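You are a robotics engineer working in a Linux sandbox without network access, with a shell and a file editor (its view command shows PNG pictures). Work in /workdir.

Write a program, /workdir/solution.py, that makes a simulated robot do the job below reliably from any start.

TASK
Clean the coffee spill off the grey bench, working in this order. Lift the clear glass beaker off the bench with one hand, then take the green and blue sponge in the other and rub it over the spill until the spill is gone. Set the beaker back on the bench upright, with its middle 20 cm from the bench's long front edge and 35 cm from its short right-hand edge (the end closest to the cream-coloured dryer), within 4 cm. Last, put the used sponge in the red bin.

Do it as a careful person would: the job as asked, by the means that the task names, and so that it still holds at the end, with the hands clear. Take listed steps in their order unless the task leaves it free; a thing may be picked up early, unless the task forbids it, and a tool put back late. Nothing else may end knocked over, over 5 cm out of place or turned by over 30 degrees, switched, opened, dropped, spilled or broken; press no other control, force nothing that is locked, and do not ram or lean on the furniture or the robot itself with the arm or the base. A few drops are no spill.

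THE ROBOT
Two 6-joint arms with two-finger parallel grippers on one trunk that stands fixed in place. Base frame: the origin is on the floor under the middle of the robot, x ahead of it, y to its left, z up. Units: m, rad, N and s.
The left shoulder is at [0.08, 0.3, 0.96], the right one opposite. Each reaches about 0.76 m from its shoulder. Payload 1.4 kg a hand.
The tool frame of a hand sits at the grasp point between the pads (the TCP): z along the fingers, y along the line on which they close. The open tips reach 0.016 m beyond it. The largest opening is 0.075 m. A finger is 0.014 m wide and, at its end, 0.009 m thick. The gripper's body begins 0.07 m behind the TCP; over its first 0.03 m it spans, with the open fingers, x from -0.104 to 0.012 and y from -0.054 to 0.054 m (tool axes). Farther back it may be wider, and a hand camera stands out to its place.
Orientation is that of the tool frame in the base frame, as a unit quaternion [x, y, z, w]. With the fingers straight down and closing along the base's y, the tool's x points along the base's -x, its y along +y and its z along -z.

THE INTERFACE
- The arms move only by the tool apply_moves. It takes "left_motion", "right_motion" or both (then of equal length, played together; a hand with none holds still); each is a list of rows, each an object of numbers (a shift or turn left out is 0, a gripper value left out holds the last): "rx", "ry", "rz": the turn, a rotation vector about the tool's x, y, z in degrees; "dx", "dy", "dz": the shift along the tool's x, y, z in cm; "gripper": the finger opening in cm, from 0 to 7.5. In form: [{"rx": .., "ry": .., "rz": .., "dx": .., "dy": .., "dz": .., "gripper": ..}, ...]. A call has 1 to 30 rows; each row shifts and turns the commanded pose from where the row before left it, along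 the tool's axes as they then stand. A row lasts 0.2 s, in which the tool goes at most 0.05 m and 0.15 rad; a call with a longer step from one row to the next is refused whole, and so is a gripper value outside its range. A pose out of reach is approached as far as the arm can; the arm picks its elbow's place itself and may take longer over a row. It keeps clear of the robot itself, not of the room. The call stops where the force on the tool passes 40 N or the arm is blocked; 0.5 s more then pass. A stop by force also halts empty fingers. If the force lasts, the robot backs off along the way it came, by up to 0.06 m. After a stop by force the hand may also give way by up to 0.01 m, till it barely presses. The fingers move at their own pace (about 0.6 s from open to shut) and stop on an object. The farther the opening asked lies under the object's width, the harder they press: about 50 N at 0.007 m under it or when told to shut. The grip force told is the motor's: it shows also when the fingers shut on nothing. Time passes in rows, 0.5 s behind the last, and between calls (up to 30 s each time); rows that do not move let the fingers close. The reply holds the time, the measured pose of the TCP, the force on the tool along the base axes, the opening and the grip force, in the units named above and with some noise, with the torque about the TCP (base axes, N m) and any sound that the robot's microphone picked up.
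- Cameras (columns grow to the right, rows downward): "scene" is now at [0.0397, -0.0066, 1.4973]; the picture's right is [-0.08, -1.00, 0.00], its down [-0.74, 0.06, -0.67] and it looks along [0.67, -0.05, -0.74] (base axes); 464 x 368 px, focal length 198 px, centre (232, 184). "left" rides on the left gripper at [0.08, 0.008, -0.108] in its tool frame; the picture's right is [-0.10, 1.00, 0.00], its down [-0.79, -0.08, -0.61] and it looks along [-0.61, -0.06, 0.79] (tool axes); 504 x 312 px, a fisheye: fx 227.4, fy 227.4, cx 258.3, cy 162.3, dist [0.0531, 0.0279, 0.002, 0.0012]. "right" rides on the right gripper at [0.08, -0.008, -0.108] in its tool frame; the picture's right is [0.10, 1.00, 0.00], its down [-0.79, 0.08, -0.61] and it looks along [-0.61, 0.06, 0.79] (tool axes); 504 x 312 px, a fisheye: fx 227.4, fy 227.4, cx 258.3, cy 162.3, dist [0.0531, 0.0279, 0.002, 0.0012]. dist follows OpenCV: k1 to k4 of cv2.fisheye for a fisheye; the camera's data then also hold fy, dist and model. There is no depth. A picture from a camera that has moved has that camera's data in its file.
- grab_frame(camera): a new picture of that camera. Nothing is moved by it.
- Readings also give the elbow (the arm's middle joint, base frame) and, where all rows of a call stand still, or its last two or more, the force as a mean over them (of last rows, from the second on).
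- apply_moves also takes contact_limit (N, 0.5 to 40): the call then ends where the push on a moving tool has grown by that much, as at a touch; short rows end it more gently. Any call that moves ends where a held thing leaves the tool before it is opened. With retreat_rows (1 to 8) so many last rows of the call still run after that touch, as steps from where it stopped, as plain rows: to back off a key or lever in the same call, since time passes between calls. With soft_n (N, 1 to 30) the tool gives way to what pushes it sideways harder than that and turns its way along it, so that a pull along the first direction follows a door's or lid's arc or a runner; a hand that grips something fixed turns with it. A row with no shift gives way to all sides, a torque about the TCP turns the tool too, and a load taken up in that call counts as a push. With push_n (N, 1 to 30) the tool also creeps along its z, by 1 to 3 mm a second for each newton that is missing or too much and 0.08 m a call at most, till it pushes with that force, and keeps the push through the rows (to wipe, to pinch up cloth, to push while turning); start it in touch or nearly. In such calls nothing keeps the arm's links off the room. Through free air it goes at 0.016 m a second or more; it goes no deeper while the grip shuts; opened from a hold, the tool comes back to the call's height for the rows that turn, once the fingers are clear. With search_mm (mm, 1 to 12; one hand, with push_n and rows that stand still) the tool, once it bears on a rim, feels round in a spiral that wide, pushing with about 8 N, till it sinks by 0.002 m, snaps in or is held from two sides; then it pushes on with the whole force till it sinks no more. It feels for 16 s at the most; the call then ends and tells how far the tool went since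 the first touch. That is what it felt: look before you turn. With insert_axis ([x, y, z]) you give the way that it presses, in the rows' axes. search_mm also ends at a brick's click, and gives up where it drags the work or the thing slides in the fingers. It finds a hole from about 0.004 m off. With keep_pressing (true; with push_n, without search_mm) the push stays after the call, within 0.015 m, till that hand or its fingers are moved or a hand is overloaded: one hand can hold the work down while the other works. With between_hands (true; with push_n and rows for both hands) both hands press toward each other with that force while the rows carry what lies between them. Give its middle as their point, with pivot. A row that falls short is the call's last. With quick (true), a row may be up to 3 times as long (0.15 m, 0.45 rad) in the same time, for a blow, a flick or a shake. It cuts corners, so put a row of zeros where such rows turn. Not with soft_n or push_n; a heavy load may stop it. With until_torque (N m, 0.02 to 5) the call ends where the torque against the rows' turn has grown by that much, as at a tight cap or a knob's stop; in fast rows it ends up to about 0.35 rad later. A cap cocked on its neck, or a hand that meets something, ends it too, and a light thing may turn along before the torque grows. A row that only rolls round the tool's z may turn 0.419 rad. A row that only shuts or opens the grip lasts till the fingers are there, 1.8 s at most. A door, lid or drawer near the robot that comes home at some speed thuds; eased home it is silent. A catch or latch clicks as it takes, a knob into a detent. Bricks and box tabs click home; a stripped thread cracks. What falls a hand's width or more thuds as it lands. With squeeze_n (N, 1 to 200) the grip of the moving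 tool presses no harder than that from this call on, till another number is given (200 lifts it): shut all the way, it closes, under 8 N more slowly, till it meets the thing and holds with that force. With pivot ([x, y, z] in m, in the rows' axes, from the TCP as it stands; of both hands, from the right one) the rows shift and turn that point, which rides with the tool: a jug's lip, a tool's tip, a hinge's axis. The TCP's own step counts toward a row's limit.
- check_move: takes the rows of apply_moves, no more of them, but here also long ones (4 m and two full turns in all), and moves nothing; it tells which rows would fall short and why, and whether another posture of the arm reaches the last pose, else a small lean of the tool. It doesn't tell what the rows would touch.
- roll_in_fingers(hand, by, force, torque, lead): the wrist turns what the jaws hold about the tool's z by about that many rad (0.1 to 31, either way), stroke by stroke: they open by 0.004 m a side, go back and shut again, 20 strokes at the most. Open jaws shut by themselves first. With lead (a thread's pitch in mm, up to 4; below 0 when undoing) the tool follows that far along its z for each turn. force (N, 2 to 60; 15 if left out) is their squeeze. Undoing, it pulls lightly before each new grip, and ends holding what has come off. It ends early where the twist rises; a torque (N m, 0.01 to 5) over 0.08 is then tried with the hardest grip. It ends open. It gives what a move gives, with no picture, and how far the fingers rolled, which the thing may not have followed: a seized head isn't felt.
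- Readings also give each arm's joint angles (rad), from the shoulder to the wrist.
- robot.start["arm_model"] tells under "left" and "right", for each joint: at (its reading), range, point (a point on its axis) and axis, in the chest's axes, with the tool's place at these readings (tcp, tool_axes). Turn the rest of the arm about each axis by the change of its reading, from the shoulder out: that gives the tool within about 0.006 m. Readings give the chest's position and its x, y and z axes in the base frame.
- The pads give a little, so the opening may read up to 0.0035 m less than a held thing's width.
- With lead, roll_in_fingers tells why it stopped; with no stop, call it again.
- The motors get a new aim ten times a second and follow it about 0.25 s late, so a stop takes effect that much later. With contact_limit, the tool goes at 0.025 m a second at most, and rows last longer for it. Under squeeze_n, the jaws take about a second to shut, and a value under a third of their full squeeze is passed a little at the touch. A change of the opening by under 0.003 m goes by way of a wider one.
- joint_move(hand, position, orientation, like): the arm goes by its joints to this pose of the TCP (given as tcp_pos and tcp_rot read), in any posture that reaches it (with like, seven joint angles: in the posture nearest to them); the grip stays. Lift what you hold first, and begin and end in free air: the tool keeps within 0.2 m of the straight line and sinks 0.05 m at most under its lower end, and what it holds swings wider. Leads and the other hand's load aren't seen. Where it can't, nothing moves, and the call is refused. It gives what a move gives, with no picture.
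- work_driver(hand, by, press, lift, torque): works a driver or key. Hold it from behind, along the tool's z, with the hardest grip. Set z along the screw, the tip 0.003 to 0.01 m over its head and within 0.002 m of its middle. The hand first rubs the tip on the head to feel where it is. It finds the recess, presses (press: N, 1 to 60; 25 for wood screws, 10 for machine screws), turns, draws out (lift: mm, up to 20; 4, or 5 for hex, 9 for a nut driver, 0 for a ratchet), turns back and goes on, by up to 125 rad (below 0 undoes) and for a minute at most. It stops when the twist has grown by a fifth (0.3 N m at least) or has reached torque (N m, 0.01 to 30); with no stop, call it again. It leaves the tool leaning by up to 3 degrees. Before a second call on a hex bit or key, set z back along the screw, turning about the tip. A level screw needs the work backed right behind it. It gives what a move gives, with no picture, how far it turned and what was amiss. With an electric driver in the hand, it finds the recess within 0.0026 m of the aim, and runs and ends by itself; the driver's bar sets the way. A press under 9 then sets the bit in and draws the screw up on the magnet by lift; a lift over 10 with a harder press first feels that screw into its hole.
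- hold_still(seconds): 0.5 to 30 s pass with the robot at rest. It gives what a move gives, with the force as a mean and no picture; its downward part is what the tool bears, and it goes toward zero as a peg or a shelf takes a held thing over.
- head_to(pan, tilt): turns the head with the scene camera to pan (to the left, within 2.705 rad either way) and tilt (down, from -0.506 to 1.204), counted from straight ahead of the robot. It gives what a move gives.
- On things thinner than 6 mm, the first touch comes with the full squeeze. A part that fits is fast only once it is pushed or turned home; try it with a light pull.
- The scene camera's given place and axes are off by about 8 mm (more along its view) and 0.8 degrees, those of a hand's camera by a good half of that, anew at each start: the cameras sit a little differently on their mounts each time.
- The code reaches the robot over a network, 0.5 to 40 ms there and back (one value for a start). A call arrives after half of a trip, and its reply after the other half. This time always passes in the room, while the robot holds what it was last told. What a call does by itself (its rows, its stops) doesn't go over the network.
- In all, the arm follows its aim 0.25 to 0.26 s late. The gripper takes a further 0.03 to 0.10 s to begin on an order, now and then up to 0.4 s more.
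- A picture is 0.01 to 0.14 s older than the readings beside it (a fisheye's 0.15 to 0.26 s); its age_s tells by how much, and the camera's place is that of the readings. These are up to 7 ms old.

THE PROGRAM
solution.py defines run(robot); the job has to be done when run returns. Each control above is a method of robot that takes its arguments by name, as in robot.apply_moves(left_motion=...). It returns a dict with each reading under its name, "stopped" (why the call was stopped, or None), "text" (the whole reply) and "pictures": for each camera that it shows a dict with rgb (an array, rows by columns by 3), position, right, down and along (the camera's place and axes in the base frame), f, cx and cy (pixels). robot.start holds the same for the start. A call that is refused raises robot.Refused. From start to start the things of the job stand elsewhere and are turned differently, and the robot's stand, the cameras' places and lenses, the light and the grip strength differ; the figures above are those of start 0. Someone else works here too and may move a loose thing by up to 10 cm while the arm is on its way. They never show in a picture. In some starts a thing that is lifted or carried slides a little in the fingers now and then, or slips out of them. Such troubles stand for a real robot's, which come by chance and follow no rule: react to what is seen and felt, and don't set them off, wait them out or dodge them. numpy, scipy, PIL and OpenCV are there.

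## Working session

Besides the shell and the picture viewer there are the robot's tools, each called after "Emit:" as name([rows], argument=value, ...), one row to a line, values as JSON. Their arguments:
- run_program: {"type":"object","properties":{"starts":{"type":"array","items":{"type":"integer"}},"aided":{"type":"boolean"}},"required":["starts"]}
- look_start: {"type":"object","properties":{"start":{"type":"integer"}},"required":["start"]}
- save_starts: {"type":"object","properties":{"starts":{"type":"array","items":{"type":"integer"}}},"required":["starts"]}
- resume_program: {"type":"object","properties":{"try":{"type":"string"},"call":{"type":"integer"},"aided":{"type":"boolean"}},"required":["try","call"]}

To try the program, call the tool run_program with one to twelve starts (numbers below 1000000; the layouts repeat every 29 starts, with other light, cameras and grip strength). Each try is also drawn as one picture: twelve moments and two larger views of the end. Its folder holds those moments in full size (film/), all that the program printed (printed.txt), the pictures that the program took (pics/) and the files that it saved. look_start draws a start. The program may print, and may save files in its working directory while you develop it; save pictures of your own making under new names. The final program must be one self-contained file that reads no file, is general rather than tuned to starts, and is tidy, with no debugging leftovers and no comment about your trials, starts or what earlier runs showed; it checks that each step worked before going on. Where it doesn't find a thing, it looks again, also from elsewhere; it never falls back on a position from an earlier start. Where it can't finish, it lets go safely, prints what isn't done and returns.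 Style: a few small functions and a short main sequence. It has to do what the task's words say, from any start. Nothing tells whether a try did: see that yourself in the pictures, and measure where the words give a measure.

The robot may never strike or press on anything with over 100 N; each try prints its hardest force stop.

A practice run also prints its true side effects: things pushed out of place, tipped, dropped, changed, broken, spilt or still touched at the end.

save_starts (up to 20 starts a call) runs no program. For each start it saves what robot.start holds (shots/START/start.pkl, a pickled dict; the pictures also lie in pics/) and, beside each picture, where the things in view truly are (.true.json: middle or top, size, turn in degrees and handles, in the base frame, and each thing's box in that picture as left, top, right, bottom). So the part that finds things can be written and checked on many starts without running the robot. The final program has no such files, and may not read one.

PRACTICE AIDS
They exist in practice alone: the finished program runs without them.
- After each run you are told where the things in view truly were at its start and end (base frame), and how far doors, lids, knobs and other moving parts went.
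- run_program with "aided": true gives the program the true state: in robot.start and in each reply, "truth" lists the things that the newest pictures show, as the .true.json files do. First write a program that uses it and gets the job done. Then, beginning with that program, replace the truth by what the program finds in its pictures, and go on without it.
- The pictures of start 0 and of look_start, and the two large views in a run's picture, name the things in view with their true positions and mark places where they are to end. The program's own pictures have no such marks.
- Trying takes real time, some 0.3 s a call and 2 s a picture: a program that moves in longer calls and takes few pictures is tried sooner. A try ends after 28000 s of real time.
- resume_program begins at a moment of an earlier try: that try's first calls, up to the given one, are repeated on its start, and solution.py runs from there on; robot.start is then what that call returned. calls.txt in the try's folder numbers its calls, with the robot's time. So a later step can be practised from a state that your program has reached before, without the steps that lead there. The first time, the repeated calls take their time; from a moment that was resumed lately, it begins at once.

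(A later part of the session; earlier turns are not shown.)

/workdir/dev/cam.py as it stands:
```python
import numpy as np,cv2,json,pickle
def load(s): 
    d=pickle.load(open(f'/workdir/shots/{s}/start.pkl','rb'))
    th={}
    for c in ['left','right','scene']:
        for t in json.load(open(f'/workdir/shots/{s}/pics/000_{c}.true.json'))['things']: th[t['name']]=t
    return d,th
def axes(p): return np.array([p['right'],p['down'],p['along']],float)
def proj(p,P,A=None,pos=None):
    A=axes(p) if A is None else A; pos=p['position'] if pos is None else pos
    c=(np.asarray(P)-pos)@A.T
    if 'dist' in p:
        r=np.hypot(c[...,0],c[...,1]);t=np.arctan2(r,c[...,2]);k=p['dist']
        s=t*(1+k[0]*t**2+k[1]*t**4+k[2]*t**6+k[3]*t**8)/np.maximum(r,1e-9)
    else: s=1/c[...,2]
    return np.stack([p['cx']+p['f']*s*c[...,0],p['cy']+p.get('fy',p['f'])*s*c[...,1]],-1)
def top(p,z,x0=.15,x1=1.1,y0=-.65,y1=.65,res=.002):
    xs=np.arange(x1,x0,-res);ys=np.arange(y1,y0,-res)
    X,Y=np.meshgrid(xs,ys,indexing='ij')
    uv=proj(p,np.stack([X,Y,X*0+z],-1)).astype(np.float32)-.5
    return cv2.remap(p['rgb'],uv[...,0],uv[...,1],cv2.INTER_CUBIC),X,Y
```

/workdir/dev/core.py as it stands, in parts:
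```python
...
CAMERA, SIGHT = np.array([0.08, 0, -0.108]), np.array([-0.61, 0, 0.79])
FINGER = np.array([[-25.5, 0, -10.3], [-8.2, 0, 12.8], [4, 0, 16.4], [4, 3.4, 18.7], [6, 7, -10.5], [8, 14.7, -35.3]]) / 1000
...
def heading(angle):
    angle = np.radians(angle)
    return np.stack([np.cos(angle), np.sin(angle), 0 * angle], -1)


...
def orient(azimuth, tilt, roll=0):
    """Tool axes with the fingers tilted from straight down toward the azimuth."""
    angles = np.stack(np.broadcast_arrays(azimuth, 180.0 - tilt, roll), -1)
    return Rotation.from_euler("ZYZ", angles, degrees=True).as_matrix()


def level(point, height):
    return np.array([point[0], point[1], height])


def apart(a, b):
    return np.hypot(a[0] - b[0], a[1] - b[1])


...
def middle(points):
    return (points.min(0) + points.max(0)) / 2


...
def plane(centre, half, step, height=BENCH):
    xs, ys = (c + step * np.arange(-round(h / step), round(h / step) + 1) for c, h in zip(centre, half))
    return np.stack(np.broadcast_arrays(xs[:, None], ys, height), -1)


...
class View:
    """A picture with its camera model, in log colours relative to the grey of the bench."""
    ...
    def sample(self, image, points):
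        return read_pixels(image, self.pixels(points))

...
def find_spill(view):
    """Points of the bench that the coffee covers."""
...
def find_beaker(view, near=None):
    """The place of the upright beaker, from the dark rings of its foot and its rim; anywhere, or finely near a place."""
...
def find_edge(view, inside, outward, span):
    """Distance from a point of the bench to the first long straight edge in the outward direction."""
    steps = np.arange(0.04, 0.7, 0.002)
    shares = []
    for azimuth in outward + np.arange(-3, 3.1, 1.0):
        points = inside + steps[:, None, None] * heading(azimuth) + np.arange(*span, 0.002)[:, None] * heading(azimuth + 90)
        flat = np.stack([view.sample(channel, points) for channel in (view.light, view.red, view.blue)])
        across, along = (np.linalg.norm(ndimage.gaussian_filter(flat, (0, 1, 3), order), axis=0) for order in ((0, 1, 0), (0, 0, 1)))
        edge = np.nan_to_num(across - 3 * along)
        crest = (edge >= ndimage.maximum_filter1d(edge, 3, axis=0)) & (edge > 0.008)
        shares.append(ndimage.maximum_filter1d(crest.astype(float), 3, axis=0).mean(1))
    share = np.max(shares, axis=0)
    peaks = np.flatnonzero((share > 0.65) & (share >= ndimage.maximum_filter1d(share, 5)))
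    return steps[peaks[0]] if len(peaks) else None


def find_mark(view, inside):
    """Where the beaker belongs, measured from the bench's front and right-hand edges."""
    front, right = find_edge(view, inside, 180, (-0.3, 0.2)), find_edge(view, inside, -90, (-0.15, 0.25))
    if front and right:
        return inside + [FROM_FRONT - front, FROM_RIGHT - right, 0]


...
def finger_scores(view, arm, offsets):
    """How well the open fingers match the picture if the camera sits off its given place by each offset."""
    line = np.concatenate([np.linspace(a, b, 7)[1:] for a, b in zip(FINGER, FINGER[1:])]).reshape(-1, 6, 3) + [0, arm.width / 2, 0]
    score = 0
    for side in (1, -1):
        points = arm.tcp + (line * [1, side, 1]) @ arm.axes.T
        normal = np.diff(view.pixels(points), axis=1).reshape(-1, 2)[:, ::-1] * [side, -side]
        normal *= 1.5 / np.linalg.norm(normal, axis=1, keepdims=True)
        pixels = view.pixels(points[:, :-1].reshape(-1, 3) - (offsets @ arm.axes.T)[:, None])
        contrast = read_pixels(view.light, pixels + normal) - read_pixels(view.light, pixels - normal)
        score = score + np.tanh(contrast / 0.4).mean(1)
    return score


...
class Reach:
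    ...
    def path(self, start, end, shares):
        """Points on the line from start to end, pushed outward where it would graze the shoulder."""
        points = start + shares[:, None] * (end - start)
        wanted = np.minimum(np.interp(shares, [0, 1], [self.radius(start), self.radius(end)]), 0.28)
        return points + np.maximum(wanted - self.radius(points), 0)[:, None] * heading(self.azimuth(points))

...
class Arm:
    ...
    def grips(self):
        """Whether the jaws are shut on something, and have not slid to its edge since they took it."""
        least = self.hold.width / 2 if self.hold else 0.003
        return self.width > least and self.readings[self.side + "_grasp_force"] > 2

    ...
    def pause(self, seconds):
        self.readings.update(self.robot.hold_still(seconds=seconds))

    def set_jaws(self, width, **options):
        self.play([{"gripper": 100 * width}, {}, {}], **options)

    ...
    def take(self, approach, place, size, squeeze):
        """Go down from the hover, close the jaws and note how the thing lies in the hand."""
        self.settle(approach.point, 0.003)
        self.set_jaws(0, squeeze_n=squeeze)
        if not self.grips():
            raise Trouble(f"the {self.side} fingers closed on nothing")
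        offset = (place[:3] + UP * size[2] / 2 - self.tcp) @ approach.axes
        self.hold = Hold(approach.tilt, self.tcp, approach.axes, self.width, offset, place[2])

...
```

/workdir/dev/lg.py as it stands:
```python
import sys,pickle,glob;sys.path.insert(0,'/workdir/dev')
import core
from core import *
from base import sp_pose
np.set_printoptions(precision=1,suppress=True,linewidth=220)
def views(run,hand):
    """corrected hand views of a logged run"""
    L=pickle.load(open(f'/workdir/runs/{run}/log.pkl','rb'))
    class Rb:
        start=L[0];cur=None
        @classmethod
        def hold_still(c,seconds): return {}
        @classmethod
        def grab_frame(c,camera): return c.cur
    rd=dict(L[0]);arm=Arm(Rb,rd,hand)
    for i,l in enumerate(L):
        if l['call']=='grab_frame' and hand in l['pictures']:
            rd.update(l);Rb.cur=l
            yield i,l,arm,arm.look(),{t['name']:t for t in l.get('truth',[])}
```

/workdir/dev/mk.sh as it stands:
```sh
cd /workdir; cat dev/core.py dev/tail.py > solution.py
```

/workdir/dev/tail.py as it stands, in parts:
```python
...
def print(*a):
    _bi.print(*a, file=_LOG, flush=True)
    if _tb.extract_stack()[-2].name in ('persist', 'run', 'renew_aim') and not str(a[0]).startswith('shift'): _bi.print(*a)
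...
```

View /workdir/v/a.png

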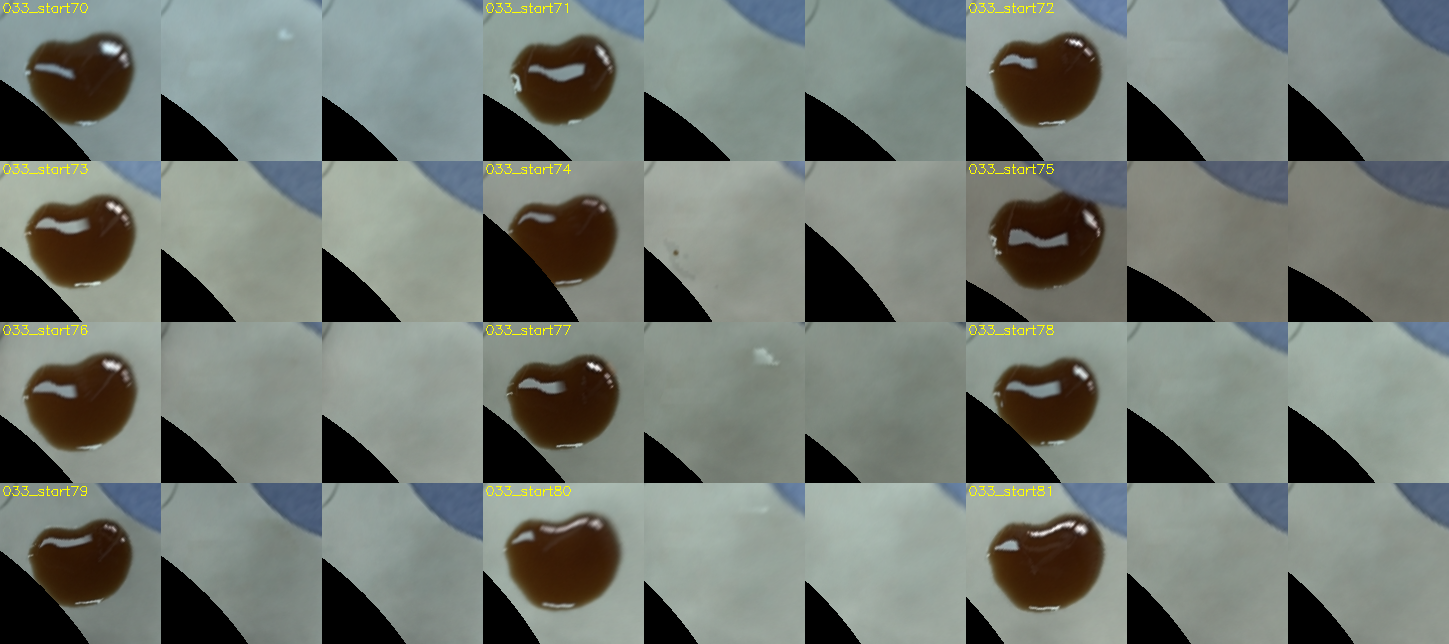

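```bash
cd /workdir; cp dev/core.py dev/core_v7.py
python3 - <<'E'
p='dev/core.py'
s=open(p).read()
old="""        self.set_jaws(0, squeeze_n=squeeze)
        if not self.grips():
"""
new="""        self.set_jaws(0, squeeze_n=squeeze)
        self.pause(0.5)
        if not self.grips():
"""
assert s.count(old)==1
s=s.replace(old,new)
open(p,'w').write(s)
E
awk 'length>125{print FILENAME": "FNR": "length}' dev/core.py; wc -l dev/core.py; python3 -m pyflakes dev/core.py 2>&1 | head; cat dev/rep.py; cat dev/res.py; python3 -c "import scipy,cv2,numpy;print(scipy.__version__,cv2.__version__,numpy.__version__)"; cat runs/033_start78/printed.txt | head; head -20 runs/033_start78/calls.txt
```

```text
dev/core.py: 330: 133
dev/core.py: 367: 131
898 dev/core.py
python3.13: No module named pyflakes
"""short report of runs: python3 dev/rep.py 019"""
import sys,glob,pickle,re,json,numpy as np
sys.path.insert(0,'/workdir/dev')
from cam import load
def goal(s):
    k=s%29;k=44 if k==15 else k
    d,th=load(k)
    if 'pass bin' in th:return np.array(th['pass bin']['centre'][:2])-[.16,.617]
    if 'alcohol spray bottle' in th:return np.array(th['alcohol spray bottle']['centre'][:2])-[.17,-.27]
for pat in sys.argv[1:]:
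  for r in sorted(glob.glob(f'/workdir/runs/{pat}*')):
    s=int(r.split('start')[1]);t=open((glob.glob(r+'/log.txt')+[r+'/printed.txt'])[0]).read()
    print(r[14:],'layout',s%29,'goal',goal(s),'stains',re.findall(r'find_stains (\d+)',t),[l[:110] for l in t.split('\n') if re.match('[a-zA-Z]',l) and not l.startswith('shift')])
    try:L=pickle.load(open(r+'/log.pkl','rb'))
    except Exception: continue
    print('    elbow min L %.2f R %.2f'%tuple(min(l[h+'_joint angles'][3] for l in L) for h in('left','right')),'sounds',[(i,x) for i,l in enumerate(L) if l['call']!='grab_frame' for x in l.get('text','').split('\n') if re.search('sound|heard|thud|microph',x)][:6])
"""montage: spill area in the hand camera before / after first rub / at the end, contrast-stretched"""
import sys;sys.path.insert(0,'/workdir/dev')
from lg import *
import os
from multiprocessing import Pool
def f(r):
    ims=[];c=None
    for i,l,arm,v,th in views(r,'left'):
        if 'look_for_stains' not in l['where']: continue
        if c is None: c=middle(find_stains(v,level(arm.tcp+.05*heading(arm.reach.azimuth(arm.tcp)),.8),.11,.4))
        P=plane(c,(.08,.08),.001)[::-1,::-1]
        rgb=l['pictures']['left']['rgb']
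        ims.append(np.nan_to_num(np.dstack([v.sample(rgb[...,k],P) for k in (2,1,0)])))
    o=np.hstack([ims[0],ims[1],ims[-1]]).astype(np.uint8).copy();cv2.putText(o,r,(2,12),0,.45,(0,255,255));return o
rs=[os.path.basename(r) for r in sorted(glob.glob(f'/workdir/runs/{sys.argv[1]}*'))]
with Pool(2) as p: I=p.map(f,rs)
I+=[I[0]*0]*(-len(I)%3)
cv2.imwrite('/workdir/v/a.png',np.vstack([np.hstack(I[k:k+3]) for k in range(0,len(I),3)]))
1.16.1 4.12.0 2.3.5
wipe: the left fingers closed on nothing
1 1.6 s head_to
2 3.8 s apply_moves
3 7.5 s apply_moves
4 9.5 s apply_moves
5 13.2 s apply_moves
6 13.3 s grab_frame
7 13.8 s grab_frame
8 14.8 s grab_frame
9 20.2 s apply_moves
10 21.2 s hold_still
11 21.3 s grab_frame
12 24.2 s apply_moves
13 25.2 s hold_still
14 25.3 s grab_frame
15 29.7 s apply_moves
16 31.0 s apply_moves
17 33.6 s apply_moves
18 36.1 s apply_moves
19 37.9 s apply_moves
20 39.6 s apply_moves
```

```bash
cd /workdir; python3 - <<'E'
p='dev/core.py'
s=open(p).read()
def rep(old,new):
    global s
    assert s.count(old)==1,old
    s=s.replace(old,new)
rep("""        across, along = (np.linalg.norm(ndimage.gaussian_filter(flat, (0, 1, 3), order), axis=0) for order in ((0, 1, 0), (0, 0, 1)))
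""","""        across, along = (np.linalg.norm(ndimage.gaussian_filter(flat, (0, 1, 3), order), axis=0)
                         for order in ((0, 1, 0), (0, 0, 1)))
""")
rep("""    line = np.concatenate([np.linspace(a, b, 7)[1:] for a, b in zip(FINGER, FINGER[1:])]).reshape(-1, 6, 3) + [0, arm.width / 2, 0]
""","""    line = np.array([np.linspace(a, b, 7)[1:] for a, b in zip(FINGER, FINGER[1:])]) + [0, arm.width / 2, 0]
""")
open(p,'w').write(s)
E
awk 'length>125{print FILENAME": "FNR": "length}' dev/core.py; cp dev/core.py solution.py; python3 -c "
import ast,sys
t=ast.parse(open('solution.py').read())
names={n.id for n in ast.walk(t) if isinstance(n,ast.Name) and isinstance(n.ctx,ast.Load)}|{n.attr for n in ast.walk(t) if isinstance(n,ast.Attribute) and isinstance(n.ctx,ast.Load)}
for n in ast.walk(t):
    if isinstance(n,(ast.FunctionDef,ast.ClassDef)) and n.name not in names: print('unused',n.name)
for n in t.body:
    if isinstance(n,ast.Assign):
        for x in ast.walk(n.targets[0]):
            if isinstance(x,ast.Name) and x.id not in names: print('unused const',x.id)
"
```

```text
unused run
unused __init__
unused __init__
unused __init__
unused __init__
```

Emit:
run_program(starts=[82,83,84,85,86,87,88,89,90,91,92,93])

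```text
start 82: the program ran to its end; ended at 213 s after 103 calls; force stops 0; side effects: none; picture: runs/034_start82/film.png
truly, at the start (base frame, m): lab beaker middle [0.399, -0.23, 0.847], turned 80.0 degrees; sponge middle [0.408, 0.248, 0.816]; reject bin middle [0.616, 0.283, 0.825], turned -125.0 degrees; antistatic brush middle [0.541, -0.05, 0.817], turned -20.0 degrees; alcohol spray bottle middle [0.7, -0.22, 0.912], turned 110.0 degrees; alcohol spray bottle trigger middle [0.71, -0.249, 0.98], turned to -0.0 degrees (shut 0.0, open 20.0)
truly, at the end (base frame, m): lab beaker middle [0.529, 0.055, 0.847], turned 144.0 degrees; sponge middle [0.615, 0.278, 0.82]; check bench top top [0.75, 0.925, 0.8], turned -90.0 degrees; reject bin middle [0.616, 0.283, 0.825], turned -125.0 degrees
truly, parts that move: alcohol spray bottle trigger turns from 0 (shut) to 20 (open) degrees: -0 at the start, -0 to -0 on the way, -0 at the end; dryer drawer slides from 0 (shut) to 160 (open) mm: 0 at the start, 0 to 0 on the way, 0 at the end; dryer heat switch turns from 0 (shut) to 90 (open) degrees: 0 at the start, 0 to 0 on the way, 0 at the end; dryer start button slides from 0 (shut) to 4 (open) mm: -0 at the start, -0 to -0 on the way, -0 at the end; dryer power switch turns from 0 (shut) to 90 (open) degrees: 0 at the start, 0 to 0 on the way, 0 at the end; press ram slides from 0 (shut) to 31 (open) mm: -0 at the start, -0 to -0 on the way, -0 at the end; press lever turns from 0 (shut) to 65 (open) degrees: -0 at the start, -0 to -0 on the way, -0 at the end; parts scale tare button slides from 0 (shut) to 2 (open) mm: -0 at the start, -0 to -0 on the way, -0 at the end

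start 83: the program ran to its end; ended at 275 s after 139 calls; force stops 0; side effects: none; picture: runs/034_start83/film.png
truly, at the start (base frame, m): lab beaker middle [0.42, -0.224, 0.847], turned 124.0 degrees; sponge middle [0.427, 0.235, 0.816]; reject bin middle [0.596, 0.292, 0.825], turned 84.0 degrees; antistatic brush middle [0.629, -0.1, 0.817], turned -20.0 degrees; alcohol spray bottle middle [0.75, -0.27, 0.912], turned 110.0 degrees
truly, at the end (base frame, m): lab beaker middle [0.59, 0.012, 0.847], turned 168.0 degrees; sponge middle [0.596, 0.3, 0.82]; reject bin middle [0.596, 0.292, 0.825], turned 83.0 degrees
truly, parts that move: alcohol spray bottle trigger turns from 0 (shut) to 20 (open) degrees: -0 at the start, -0 to -0 on the way, -0 at the end; dryer drawer slides from 0 (shut) to 160 (open) mm: 0 at the start, 0 to 0 on the way, 0 at the end; dryer heat switch turns from 0 (shut) to 90 (open) degrees: 0 at the start, 0 to 0 on the way, 0 at the end; dryer power switch turns from 0 (shut) to 90 (open) degrees: 0 at the start, 0 to 0 on the way, 0 at the end; parts scale tare button slides from 0 (shut) to 2 (open) mm: -0 at the start, -0 to -0 on the way, -0 at the end; press ram slides from 0 (shut) to 31 (open) mm: -0 at the start, -0 to -0 on the way, -0 at the end; press lever turns from 0 (shut) to 65 (open) degrees: -0 at the start, -0 to -0 on the way, -0 at the end; dryer start button slides from 0 (shut) to 4 (open) mm: -0 at the start, -0 to -0 on the way, -0 at the end
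set_beaker: the beaker stands off its mark

start 84: the program ran to its end; ended at 212 s after 106 calls; force stops 0; side effects: none; picture: runs/034_start84/film.png
truly, at the start (base frame, m): lab beaker middle [0.398, -0.273, 0.847], turned 126.0 degrees; sponge middle [0.489, 0.244, 0.816]; reject bin middle [0.745, 0.267, 0.825], turned 49.0 degrees; alcohol spray bottle middle [0.7, -0.32, 0.912], turned 110.0 degrees; pass bin middle [0.69, 0.565, 0.825], turned -90.0 degrees; alcohol spray bottle trigger middle [0.71, -0.349, 0.98], turned to -0.0 degrees (shut 0.0, open 20.0)
truly, at the end (base frame, m): lab beaker middle [0.538, -0.047, 0.847], turned 146.0 degrees; sponge middle [0.763, 0.26, 0.82]; reject bin middle [0.746, 0.267, 0.825], turned 49.0 degrees
truly, parts that move: alcohol spray bottle trigger turns from 0 (shut) to 20 (open) degrees: -0 at the start, -0 to -0 on the way, -0 at the end; dryer power switch turns from 0 (shut) to 90 (open) degrees: 0 at the start, 0 to 0 on the way, 0 at the end; dryer drawer slides from 0 (shut) to 160 (open) mm: 0 at the start, 0 to 0 on the way, 0 at the end; dryer heat switch turns from 0 (shut) to 90 (open) degrees: 0 at the start, 0 to 0 on the way, 0 at the end; press ram slides from 0 (shut) to 31 (open) mm: -0 at the start, -0 to -0 on the way, -0 at the end; press lever turns from 0 (shut) to 65 (open) degrees: -0 at the start, -0 to -0 on the way, -0 at the end; parts scale tare button slides from 0 (shut) to 2 (open) mm: -0 at the start, -0 to -0 on the way, -0 at the end

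start 85: the program ran to its end; ended at 239 s after 119 calls; force stops 0; side effects: none; picture: runs/034_start85/film.png
truly, at the start (base frame, m): lab beaker middle [0.306, -0.053, 0.847], turned 34.0 degrees; sponge middle [0.434, 0.329, 0.816]; reject bin middle [0.593, 0.294, 0.825], turned -112.0 degrees; alcohol spray bottle middle [0.6, -0.32, 0.912], turned 110.0 degrees; alcohol spray bottle trigger middle [0.61, -0.349, 0.98], turned to -0.0 degrees (shut 0.0, open 20.0); antistatic brush middle [0.57, -0.092, 0.817], turned -20.0 degrees; pass bin middle [0.59, 0.565, 0.825], turned -90.0 degrees; dryer power switch middle [0.78, 0.145, 0.956], turned to 0.0 degrees (shut 0.0, open 90.0); dryer drawer middle [0.765, 0.06, 0.849], slid to 0.0 (shut 0.0, open 0.16)
truly, at the end (base frame, m): lab beaker middle [0.428, -0.054, 0.847], turned 49.0 degrees; sponge middle [0.595, 0.295, 0.82]; check bench top top [0.65, 0.825, 0.8], turned -90.0 degrees; reject bin middle [0.593, 0.294, 0.825], turned -112.0 degrees; press ram middle [0.585, 0.731, 0.968], slid to -0.0 (shut 0.0, open 0.031); pass bin middle [0.59, 0.565, 0.825], turned -90.0 degrees; press lever middle [0.598, 0.69, 1.078], turned to -0.0 degrees (shut 0.0, open 65.0)
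truly, parts that move: alcohol spray bottle trigger turns from 0 (shut) to 20 (open) degrees: -0 at the start, -0 to -0 on the way, -0 at the end; dryer power switch turns from 0 (shut) to 90 (open) degrees: 0 at the start, 0 to 0 on the way, 0 at the end; dryer drawer slides from 0 (shut) to 160 (open) mm: 0 at the start, 0 to 0 on the way, 0 at the end; press lever turns from 0 (shut) to 65 (open) degrees: -0 at the start, -0 to -0 on the way, -0 at the end; press ram slides from 0 (shut) to 31 (open) mm: -0 at the start, -0 to -0 on the way, -0 at the end; dryer start button slides from 0 (shut) to 4 (open) mm: -0 at the start, -0 to -0 on the way, -0 at the end; dryer heat switch turns from 0 (shut) to 90 (open) degrees: 0 at the start, 0 to 0 on the way, 0 at the end; parts scale tare button slides from 0 (shut) to 2 (open) mm: -0 at the start, -0 to -0 on the way, -0 at the end
wipe: the beaker has been moved

start 86: the program ran to its end; ended at 209 s after 108 calls; force stops 0; side effects: none; picture: runs/034_start86/film.png
truly, at the start (base frame, m): lab beaker middle [0.394, -0.285, 0.847], turned -48.0 degrees; sponge middle [0.479, 0.187, 0.816]; reject bin middle [0.504, 0.33, 0.825], turned -104.0 degrees; alcohol spray bottle trigger middle [0.61, -0.299, 0.98], turned to -0.0 degrees (shut 0.0, open 20.0); alcohol spray bottle middle [0.6, -0.27, 0.912], turned 110.0 degrees; pass bin middle [0.59, 0.615, 0.825], turned -90.0 degrees; dryer power switch middle [0.78, 0.195, 0.956], turned to 0.0 degrees (shut 0.0, open 90.0); dryer drawer middle [0.765, 0.11, 0.849], slid to 0.0 (shut 0.0, open 0.16); antistatic brush middle [0.513, -0.1, 0.817], turned -20.0 degrees; dryer heat switch middle [0.78, 0.11, 0.956], turned to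 0.0 degrees (shut 0.0, open 90.0)
truly, at the end (base frame, m): lab beaker middle [0.436, 0.006, 0.847], turned -6.0 degrees; sponge middle [0.503, 0.324, 0.82]; check bench top top [0.65, 0.875, 0.8], turned -90.0 degrees; reject bin middle [0.504, 0.33, 0.825], turned -104.0 degrees; pass bin middle [0.59, 0.615, 0.825], turned -90.0 degrees; press ram middle [0.585, 0.781, 0.968], slid to -0.0 (shut 0.0, open 0.031); press lever middle [0.598, 0.74, 1.078], turned to -0.0 degrees (shut 0.0, open 65.0)
truly, parts that move: alcohol spray bottle trigger turns from 0 (shut) to 20 (open) degrees: -0 at the start, -0 to -0 on the way, -0 at the end; dryer power switch turns from 0 (shut) to 90 (open) degrees: 0 at the start, 0 to 0 on the way, 0 at the end; dryer drawer slides from 0 (shut) to 160 (open) mm: 0 at the start, 0 to 0 on the way, 0 at the end; dryer heat switch turns from 0 (shut) to 90 (open) degrees: 0 at the start, 0 to 0 on the way, 0 at the end; press lever turns from 0 (shut) to 65 (open) degrees: -0 at the start, -0 to -0 on the way, -0 at the end; press ram slides from 0 (shut) to 31 (open) mm: -0 at the start, -0 to -0 on the way, -0 at the end; dryer start button slides from 0 (shut) to 4 (open) mm: -0 at the start, -0 to -0 on the way, -0 at the end; parts scale tare button slides from 0 (shut) to 2 (open) mm: -0 at the start, -0 to -0 on the way, -0 at the end

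start 87: the program ran to its end; ended at 289 s after 152 calls; force stops 0; side effects: none; picture: runs/034_start87/film.png
truly, at the start (base frame, m): lab beaker middle [0.424, -0.315, 0.847], turned 49.0 degrees; sponge middle [0.446, 0.238, 0.816]; check bench top top [0.8, 0.775, 0.8], turned -90.0 degrees; reject bin middle [0.702, 0.21, 0.825], turned -101.0 degrees; pass bin middle [0.74, 0.515, 0.825], turned -90.0 degrees; antistatic brush middle [0.586, -0.2, 0.817], turned -20.0 degrees
truly, at the end (base frame, m): lab beaker middle [0.575, -0.096, 0.847], turned 140.0 degrees; sponge middle [0.719, 0.208, 0.82]; reject bin middle [0.702, 0.21, 0.825], turned -101.0 degrees
truly, parts that move: alcohol spray bottle trigger turns from 0 (shut) to 20 (open) degrees: -0 at the start, -0 to -0 on the way, -0 at the end; dryer drawer slides from 0 (shut) to 160 (open) mm: 0 at the start, 0 to 0 on the way, 0 at the end; dryer heat switch turns from 0 (shut) to 90 (open) degrees: 0 at the start, 0 to 0 on the way, 0 at the end; dryer start button slides from 0 (shut) to 4 (open) mm: -0 at the start, -0 to -0 on the way, -0 at the end; dryer power switch turns from 0 (shut) to 90 (open) degrees: 0 at the start, 0 to 0 on the way, 0 at the end; press ram slides from 0 (shut) to 31 (open) mm: -0 at the start, -0 to -0 on the way, -0 at the end; press lever turns from 0 (shut) to 65 (open) degrees: -0 at the start, -0 to -0 on the way, -0 at the end; parts scale tare button slides from 0 (shut) to 2 (open) mm: -0 at the start, -0 to -0 on the way, -0 at the end
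wipe: the beaker has been moved
set_beaker: the beaker stands off its mark

start 88: the program ran to its end; ended at 212 s after 108 calls; force stops 0; side effects: none; picture: runs/034_start88/film.png
truly, at the start (base frame, m): lab beaker middle [0.236, -0.171, 0.847], turned 53.0 degrees; sponge middle [0.3, 0.201, 0.816]; reject bin middle [0.518, 0.249, 0.825], turned -31.0 degrees; antistatic brush middle [0.446, -0.15, 0.817], turned -20.0 degrees; alcohol spray bottle middle [0.55, -0.32, 0.912], turned 110.0 degrees; alcohol spray bottle trigger middle [0.56, -0.349, 0.98], turned to -0.0 degrees (shut 0.0, open 20.0); pass bin middle [0.54, 0.565, 0.825], turned -90.0 degrees; dryer power switch middle [0.73, 0.145, 0.956], turned to 0.0 degrees (shut 0.0, open 90.0); dryer drawer middle [0.715, 0.06, 0.849], slid to 0.0 (shut 0.0, open 0.16); dryer heat switch middle [0.73, 0.06, 0.956], turned to 0.0 degrees (shut 0.0, open 90.0)
truly, at the end (base frame, m): lab beaker middle [0.395, -0.047, 0.847], turned 80.0 degrees; sponge middle [0.516, 0.254, 0.82]; check bench top top [0.6, 0.825, 0.8], turned -90.0 degrees; reject bin middle [0.518, 0.249, 0.825], turned -31.0 degrees; press ram middle [0.535, 0.731, 0.968], slid to -0.0 (shut 0.0, open 0.031); press lever middle [0.548, 0.69, 1.078], turned to -0.0 degrees (shut 0.0, open 65.0); pass bin middle [0.54, 0.565, 0.825], turned -90.0 degrees; alcohol spray bottle middle [0.55, -0.32, 0.912], turned 110.0 degrees
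truly, parts that move: alcohol spray bottle trigger turns from 0 (shut) to 20 (open) degrees: -0 at the start, -0 to -0 on the way, -0 at the end; dryer power switch turns from 0 (shut) to 90 (open) degrees: 0 at the start, 0 to 0 on the way, 0 at the end; dryer drawer slides from 0 (shut) to 160 (open) mm: 0 at the start, 0 to 0 on the way, 0 at the end; dryer heat switch turns from 0 (shut) to 90 (open) degrees: 0 at the start, 0 to 0 on the way, 0 at the end; press lever turns from 0 (shut) to 65 (open) degrees: -0 at the start, -0 to -0 on the way, -0 at the end; press ram slides from 0 (shut) to 31 (open) mm: -0 at the start, -0 to -0 on the way, -0 at the end; parts scale tare button slides from 0 (shut) to 2 (open) mm: -0 at the start, -0 to -0 on the way, -0 at the end

start 89: the program ran to its end; ended at 225 s after 114 calls; force stops 0; side effects: none; picture: runs/034_start89/film.png
truly, at the start (base frame, m): lab beaker middle [0.411, -0.312, 0.847], turned 105.0 degrees; sponge middle [0.38, 0.11, 0.816]; reject bin middle [0.635, 0.295, 0.825], turned 170.0 degrees; pass bin middle [0.64, 0.565, 0.825], turned -90.0 degrees; alcohol spray bottle middle [0.65, -0.32, 0.912], turned 110.0 degrees; alcohol spray bottle trigger middle [0.66, -0.349, 0.98], turned to -0.0 degrees (shut 0.0, open 20.0); antistatic brush middle [0.536, -0.15, 0.817], turned -20.0 degrees
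truly, at the end (base frame, m): lab beaker middle [0.478, -0.042, 0.847], turned 147.0 degrees; sponge middle [0.638, 0.293, 0.82]; check bench top top [0.7, 0.825, 0.8], turned -90.0 degrees; reject bin middle [0.635, 0.295, 0.825], turned 170.0 degrees
truly, parts that move: alcohol spray bottle trigger turns from 0 (shut) to 20 (open) degrees: -0 at the start, -0 to -0 on the way, -0 at the end; dryer drawer slides from 0 (shut) to 160 (open) mm: 0 at the start, 0 to 0 on the way, 0 at the end; dryer heat switch turns from 0 (shut) to 90 (open) degrees: 0 at the start, 0 to 0 on the way, 0 at the end; dryer power switch turns from 0 (shut) to 90 (open) degrees: 0 at the start, 0 to 0 on the way, 0 at the end; parts scale tare button slides from 0 (shut) to 2 (open) mm: -0 at the start, -0 to -0 on the way, -0 at the end; press ram slides from 0 (shut) to 31 (open) mm: -0 at the start, -0 to -0 on the way, -0 at the end; press lever turns from 0 (shut) to 65 (open) degrees: -0 at the start, -0 to -0 on the way, -0 at the end
wipe: the beaker has been moved

start 90: the program ran to its end; ended at 207 s after 105 calls; force stops 0; side effects: none; picture: runs/034_start90/film.png
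truly, at the start (base frame, m): lab beaker middle [0.482, -0.3, 0.847], turned -14.0 degrees; sponge middle [0.446, 0.205, 0.816]; reject bin middle [0.65, 0.299, 0.825], turned -89.0 degrees
truly, at the end (base frame, m): lab beaker middle [0.572, 0.0, 0.847], turned 50.0 degrees; sponge middle [0.654, 0.297, 0.82]; check bench top top [0.8, 0.875, 0.8], turned -90.0 degrees; reject bin middle [0.65, 0.299, 0.825], turned -89.0 degrees
truly, parts that move: alcohol spray bottle trigger turns from 0 (shut) to 20 (open) degrees: -0 at the start, -0 to -0 on the way, -0 at the end; dryer drawer slides from 0 (shut) to 160 (open) mm: 0 at the start, 0 to 0 on the way, 0 at the end; dryer heat switch turns from 0 (shut) to 90 (open) degrees: 0 at the start, 0 to 0 on the way, 0 at the end; dryer power switch turns from 0 (shut) to 90 (open) degrees: 0 at the start, 0 to 0 on the way, 0 at the end; press ram slides from 0 (shut) to 31 (open) mm: -0 at the start, -0 to -0 on the way, -0 at the end; press lever turns from 0 (shut) to 65 (open) degrees: -0 at the start, -0 to -0 on the way, -0 at the end; dryer start button slides from 0 (shut) to 4 (open) mm: -0 at the start, -0 to -0 on the way, -0 at the end

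start 91: the program ran to its end; ended at 221 s after 113 calls; force stops 0; side effects: none; picture: runs/034_start91/film.png
truly, at the start (base frame, m): lab beaker middle [0.551, -0.256, 0.847], turned 44.0 degrees; sponge middle [0.413, 0.08, 0.816]; reject bin middle [0.741, 0.231, 0.825], turned 87.0 degrees; antistatic brush middle [0.72, -0.272, 0.817], turned -20.0 degrees; pass bin middle [0.74, 0.415, 0.825], turned -90.0 degrees; alcohol spray bottle middle [0.75, -0.47, 0.912], turned 110.0 degrees; alcohol spray bottle trigger middle [0.76, -0.499, 0.98], turned to -0.0 degrees (shut 0.0, open 20.0); press ram middle [0.735, 0.581, 0.968], slid to -0.0 (shut 0.0, open 0.031)
truly, at the end (base frame, m): lab beaker middle [0.588, -0.189, 0.847], turned 66.0 degrees; sponge middle [0.75, 0.231, 0.82]; check bench top top [0.8, 0.675, 0.8], turned -90.0 degrees; reject bin middle [0.741, 0.231, 0.825], turned 87.0 degrees
truly, parts that move: alcohol spray bottle trigger turns from 0 (shut) to 20 (open) degrees: -0 at the start, -0 to -0 on the way, -0 at the end; press ram slides from 0 (shut) to 31 (open) mm: -0 at the start, -0 to -0 on the way, -0 at the end; press lever turns from 0 (shut) to 65 (open) degrees: -0 at the start, -0 to -0 on the way, -0 at the end; dryer start button slides from 0 (shut) to 4 (open) mm: -0 at the start, -0 to -0 on the way, -0 at the end; dryer drawer slides from 0 (shut) to 160 (open) mm: 0 at the start, 0 to 0 on the way, 0 at the end; dryer heat switch turns from 0 (shut) to 90 (open) degrees: 0 at the start, 0 to 0 on the way, 0 at the end; dryer power switch turns from 0 (shut) to 90 (open) degrees: 0 at the start, 0 to 0 on the way, 0 at the end; parts scale tare button slides from 0 (shut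) to 2 (open) mm: -0 at the start, -0 to -0 on the way, -0 at the end

start 92: the program ran to its end; ended at 219 s after 110 calls; force stops 0; side effects: none; picture: runs/034_start92/film.png
truly, at the start (base frame, m): lab beaker middle [0.415, -0.231, 0.847], turned -152.0 degrees; sponge middle [0.416, -0.027, 0.816]; reject bin middle [0.689, 0.142, 0.825], turned -174.0 degrees; antistatic brush middle [0.573, -0.25, 0.817], turned -20.0 degrees; pass bin middle [0.69, 0.465, 0.825], turned -90.0 degrees; alcohol spray bottle middle [0.7, -0.42, 0.912], turned 110.0 degrees; alcohol spray bottle trigger middle [0.71, -0.449, 0.98], turned to -0.0 degrees (shut 0.0, open 20.0); press ram middle [0.685, 0.631, 0.968], slid to -0.0 (shut 0.0, open 0.031)
truly, at the end (base frame, m): lab beaker middle [0.531, -0.144, 0.847], turned -137.0 degrees; sponge middle [0.691, 0.133, 0.82]; check bench top top [0.75, 0.725, 0.8], turned -90.0 degrees; reject bin middle [0.689, 0.142, 0.825], turned -174.0 degrees
truly, parts that move: alcohol spray bottle trigger turns from 0 (shut) to 20 (open) degrees: -0 at the start, -0 to -0 on the way, -0 at the end; press ram slides from 0 (shut) to 31 (open) mm: -0 at the start, -0 to -0 on the way, -0 at the end; press lever turns from 0 (shut) to 65 (open) degrees: -0 at the start, -0 to -0 on the way, -0 at the end; dryer drawer slides from 0 (shut) to 160 (open) mm: 0 at the start, 0 to 0 on the way, 0 at the end; dryer heat switch turns from 0 (shut) to 90 (open) degrees: 0 at the start, 0 to 0 on the way, 0 at the end; dryer start button slides from 0 (shut) to 4 (open) mm: -0 at the start, -0 to -0 on the way, -0 at the end; dryer power switch turns from 0 (shut) to 90 (open) degrees: 0 at the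 start, 0 to 0 on the way, 0 at the end; parts scale tare button slides from 0 (shut) to 2 (open) mm: -0 at the start, -0 to -0 on the way, -0 at the end

start 93: the program ran to its end; ended at 207 s after 105 calls; force stops 0; side effects: none; picture: runs/034_start93/film.png
truly, at the start (base frame, m): lab beaker middle [0.359, -0.327, 0.847], turned -36.0 degrees; sponge middle [0.363, 0.12, 0.816]; reject bin middle [0.682, 0.25, 0.825], turned 86.0 degrees; antistatic brush middle [0.57, -0.146, 0.817], turned -20.0 degrees; alcohol spray bottle middle [0.6, -0.37, 0.912], turned 110.0 degrees; alcohol spray bottle trigger middle [0.61, -0.399, 0.98], turned to -0.0 degrees (shut 0.0, open 20.0); pass bin middle [0.59, 0.515, 0.825], turned -90.0 degrees; dryer start button middle [0.78, -0.075, 0.946], slid to -0.0 (shut 0.0, open 0.004); press ram middle [0.585, 0.681, 0.968], slid to -0.0 (shut 0.0, open 0.031); press lever middle [0.598, 0.64, 1.078], turned to -0.0 degrees (shut 0.0, open 65.0); dryer power switch middle [0.78, 0.095, 0.956], turned to 0.0 degrees (shut 0.0, open 90.0); dryer drawer middle [0.765, 0.01, 0.849], slid to 0.0 (shut 0.0, open 0.16)
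truly, at the end (base frame, m): lab beaker middle [0.434, -0.103, 0.847], turned 8.0 degrees; sponge middle [0.7, 0.247, 0.82]; check bench top top [0.65, 0.775, 0.8], turned -90.0 degrees; reject bin middle [0.682, 0.25, 0.825], turned 86.0 degrees; press ram middle [0.585, 0.681, 0.968], slid to -0.0 (shut 0.0, open 0.031); press lever middle [0.598, 0.64, 1.078], turned to -0.0 degrees (shut 0.0, open 65.0); pass bin middle [0.59, 0.515, 0.825], turned -90.0 degrees; alcohol spray bottle trigger middle [0.61, -0.399, 0.98], turned to -0.0 degrees (shut 0.0, open 20.0)
truly, parts that move: alcohol spray bottle trigger turns from 0 (shut) to 20 (open) degrees: -0 at the start, -0 to -0 on the way, -0 at the end; dryer start button slides from 0 (shut) to 4 (open) mm: -0 at the start, -0 to -0 on the way, -0 at the end; press ram slides from 0 (shut) to 31 (open) mm: -0 at the start, -0 to -0 on the way, -0 at the end; press lever turns from 0 (shut) to 65 (open) degrees: -0 at the start, -0 to -0 on the way, -0 at the end; dryer power switch turns from 0 (shut) to 90 (open) degrees: 0 at the start, 0 to 0 on the way, 0 at the end; dryer drawer slides from 0 (shut) to 160 (open) mm: 0 at the start, 0 to 0 on the way, 0 at the end; dryer heat switch turns from 0 (shut) to 90 (open) degrees: 0 at the start, 0 to 0 on the way, 0 at the end
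```

```bash
cd /workdir; cmp dev/core.py solution.py && echo same; cmp solution.py runs/034_start82/solution.py && echo same_as_run; python3 dev/rep.py 034; ls runs/034_start83/pics | grep png | tr '\n' ' '; cat runs/034_start83/pics/$(ls runs/034_start83/pics | grep left.json | tail -1); ls runs/034_start83/film
```

```text
same
same_as_run
034_start82 layout 24 goal [0.53 0.05] stains [] []
034_start83 layout 25 goal [0.58 0.  ] stains [] ['set_beaker: the beaker stands off its mark']
034_start84 layout 26 goal [ 0.53  -0.052] stains [] []
034_start85 layout 27 goal [ 0.43  -0.052] stains [] ['wipe: the beaker has been moved']
034_start86 layout 28 goal [ 0.43  -0.002] stains [] []
034_start87 layout 0 goal [ 0.58  -0.102] stains [] ['wipe: the beaker has been moved', 'set_beaker: the beaker stands off its mark']
034_start88 layout 1 goal [ 0.38  -0.052] stains [] []
034_start89 layout 2 goal [ 0.48  -0.052] stains [] ['wipe: the beaker has been moved']
034_start90 layout 3 goal None stains [] []
034_start91 layout 4 goal [ 0.58  -0.202] stains [] []
034_start92 layout 5 goal [ 0.53  -0.152] stains [] []
034_start93 layout 6 goal [ 0.43  -0.102] stains [] []
000_left.png 000_right.png 000_scene.png 008_scene.png 009_scene.png 010_scene.png 014_right.png 018_right.png 031_scene.png 036_left.png 040_left.png 050_left.png 072_left.png 093_left.png 119_scene.png 129_scene.png 133_right.png 137_right.png 156_scene.png 157_scene.png 161_left.png 164_left.png 171_scene.png {"position": [0.4656, 0.3138, 0.949], "right": [0.2278, 0.9704, 0.0797], "down": [0.3759, -0.1631, 0.9122], "along": [0.8982, -0.1779, -0.402], "f": 227.4, "cx": 258.3, "cy": 162.3, "fy": 227.4, "dist": [0.0531, 0.0279, 0.002, 0.0012], "model": "fisheye", "age_s": 0.246}00_0s.png
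01_14s.png
02_32s.png
03_44s.png
04_70s.png
05_92s.png
06_117s.png
07_149s.png
08_186s.png
09_211s.png
10_251s.png
11_275s.png
```

```bash
cd /workdir; cat > dev/res2.py <<'E'
"""montage from pics/ alone: spill area in the left hand camera before / at the last check, and in the last scene picture"""
import sys,glob,json,os
sys.path.insert(0,'/workdir/dev')
from core import *
from PIL import Image
def pic(p):
    d=json.load(open(p[:-3]+'json'));d['rgb']=np.array(Image.open(p).convert('RGB'));return d
def crop(d,c):
    v=View(d);P=plane(c,(.08,.08),.001)[::-1,::-1]
    return np.nan_to_num(np.dstack([v.sample(d['rgb'][...,k],P) for k in (2,1,0)]))
I=[]
for r in sorted(glob.glob(f'/workdir/runs/{sys.argv[1]}*'),key=lambda r:int(r.split('start')[1])):
    sc=sorted(glob.glob(r+'/pics/*_scene.png'))
    c=middle(find_spill(View(pic(sc[1]))))
    L=[pic(p) for p in sorted(glob.glob(r+'/pics/*_left.png'))[1:]]
    az=np.degrees(np.arctan2(c[1]-.3,c[0]-.08))
    L=[d for d in L if apart(np.array(d['position']),c-.06*heading(az))<.05 and d['position'][2]>.99]
    ims=[crop(L[0],c),crop(L[-1],c),crop(pic(sc[-1]),c)]
    o=np.hstack(ims).astype(np.uint8).copy();cv2.putText(o,os.path.basename(r)+' n%d'%len(L),(2,12),0,.45,(0,255,255));I.append(o)
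I+=[I[0]*0]*(-len(I)%3)
cv2.imwrite('/workdir/v/a.png',np.vstack([np.hstack(I[k:k+3]) for k in range(0,len(I),3)]))
E
OMP_NUM_THREADS=1 python3 dev/res2.py 034
cat > /tmp/chk.py <<'E'
import sys,glob,json
sys.path.insert(0,'/workdir/dev')
from core import *
from PIL import Image
def pic(p):
    d=json.load(open(p[:-3]+'json'));d['rgb']=np.array(Image.open(p).convert('RGB'));return d
for r in sys.argv[1:]:
    sc=sorted(glob.glob(f'/workdir/runs/{r}/pics/*_scene.png'))
    c=middle(find_spill(View(pic(sc[1]))))
    print(r,'mark',find_mark(View(pic(sc[2])),c).round(3))
    for p in sc[3:]:
        b=find_beaker(View(pic(p)));print('  ',p[-13:],None if b is None else b[:2].round(3))
E
OMP_NUM_THREADS=1 python3 /tmp/chk.py 034_start83 034_start87
```

```text
034_start83 mark [0.582 0.018 0.8  ]
   010_scene.png [ 0.422 -0.21 ]
   031_scene.png None
   119_scene.png [0.58 0.04]
   129_scene.png [0.58 0.04]
   156_scene.png [0.584 0.022]
   157_scene.png [0.584 0.022]
   171_scene.png [0.584 0.022]
034_start87 mark [ 0.58  -0.098  0.8  ]
   010_scene.png [ 0.424 -0.314]
   024_scene.png [ 0.442 -0.384]
   043_scene.png None
   131_scene.png [ 0.57  -0.068]
   141_scene.png [ 0.57  -0.068]
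   170_scene.png [ 0.576 -0.09 ]
   171_scene.png [ 0.576 -0.09 ]
   185_scene.png [ 0.576 -0.09 ]Traceback (most recent call last):
  File "/workdir/dev/res2.py", line 18, in <module>
    ims=[crop(L[0],c),crop(L[-1],c),crop(pic(sc[-1]),c)]
              ~^^^
IndexError: list index out of range
```

View /workdir/v/a.png

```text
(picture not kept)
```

View /workdir/runs/034_start83/film.png

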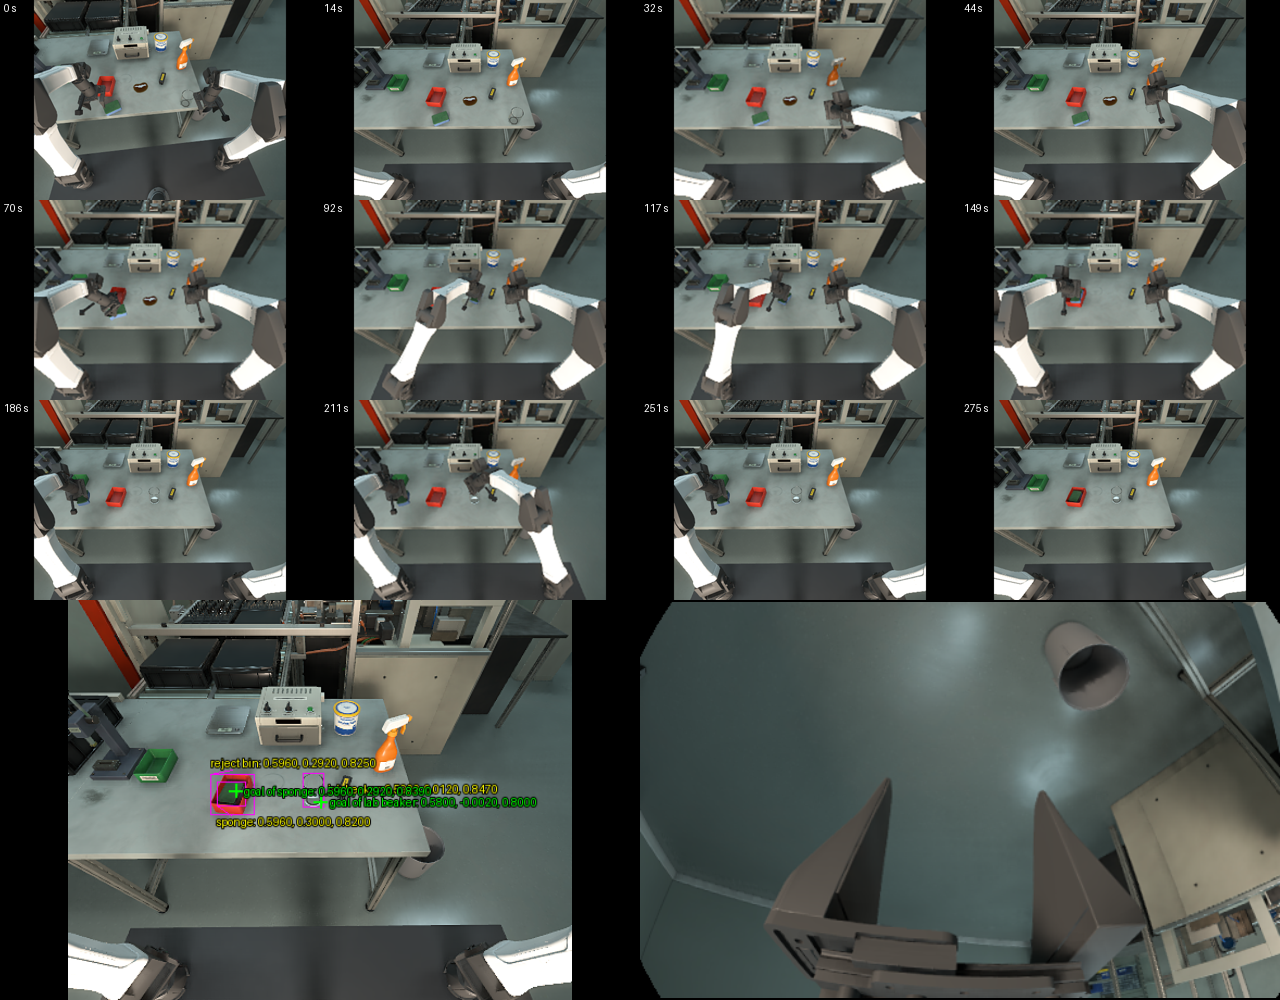

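```bash
cd /workdir; python3 - <<'E'
s=open('dev/res2.py').read()
a=s.index("    az=np.degrees");b=s.index("    ims=")
s=s[:a]+"""    az=np.degrees(np.arctan2(c[1]-.3,c[0]-.08))
    want=level(c-.04*heading(az),.915)+orient(az,45)@CAMERA
    L=[d for d in L if np.linalg.norm(np.array(d['position'])-want)<.06]
"""+s[b:]
open('dev/res2.py','w').write(s)
E
OMP_NUM_THREADS=1 python3 dev/res2.py 034 && echo ok
```

```text
ok
```

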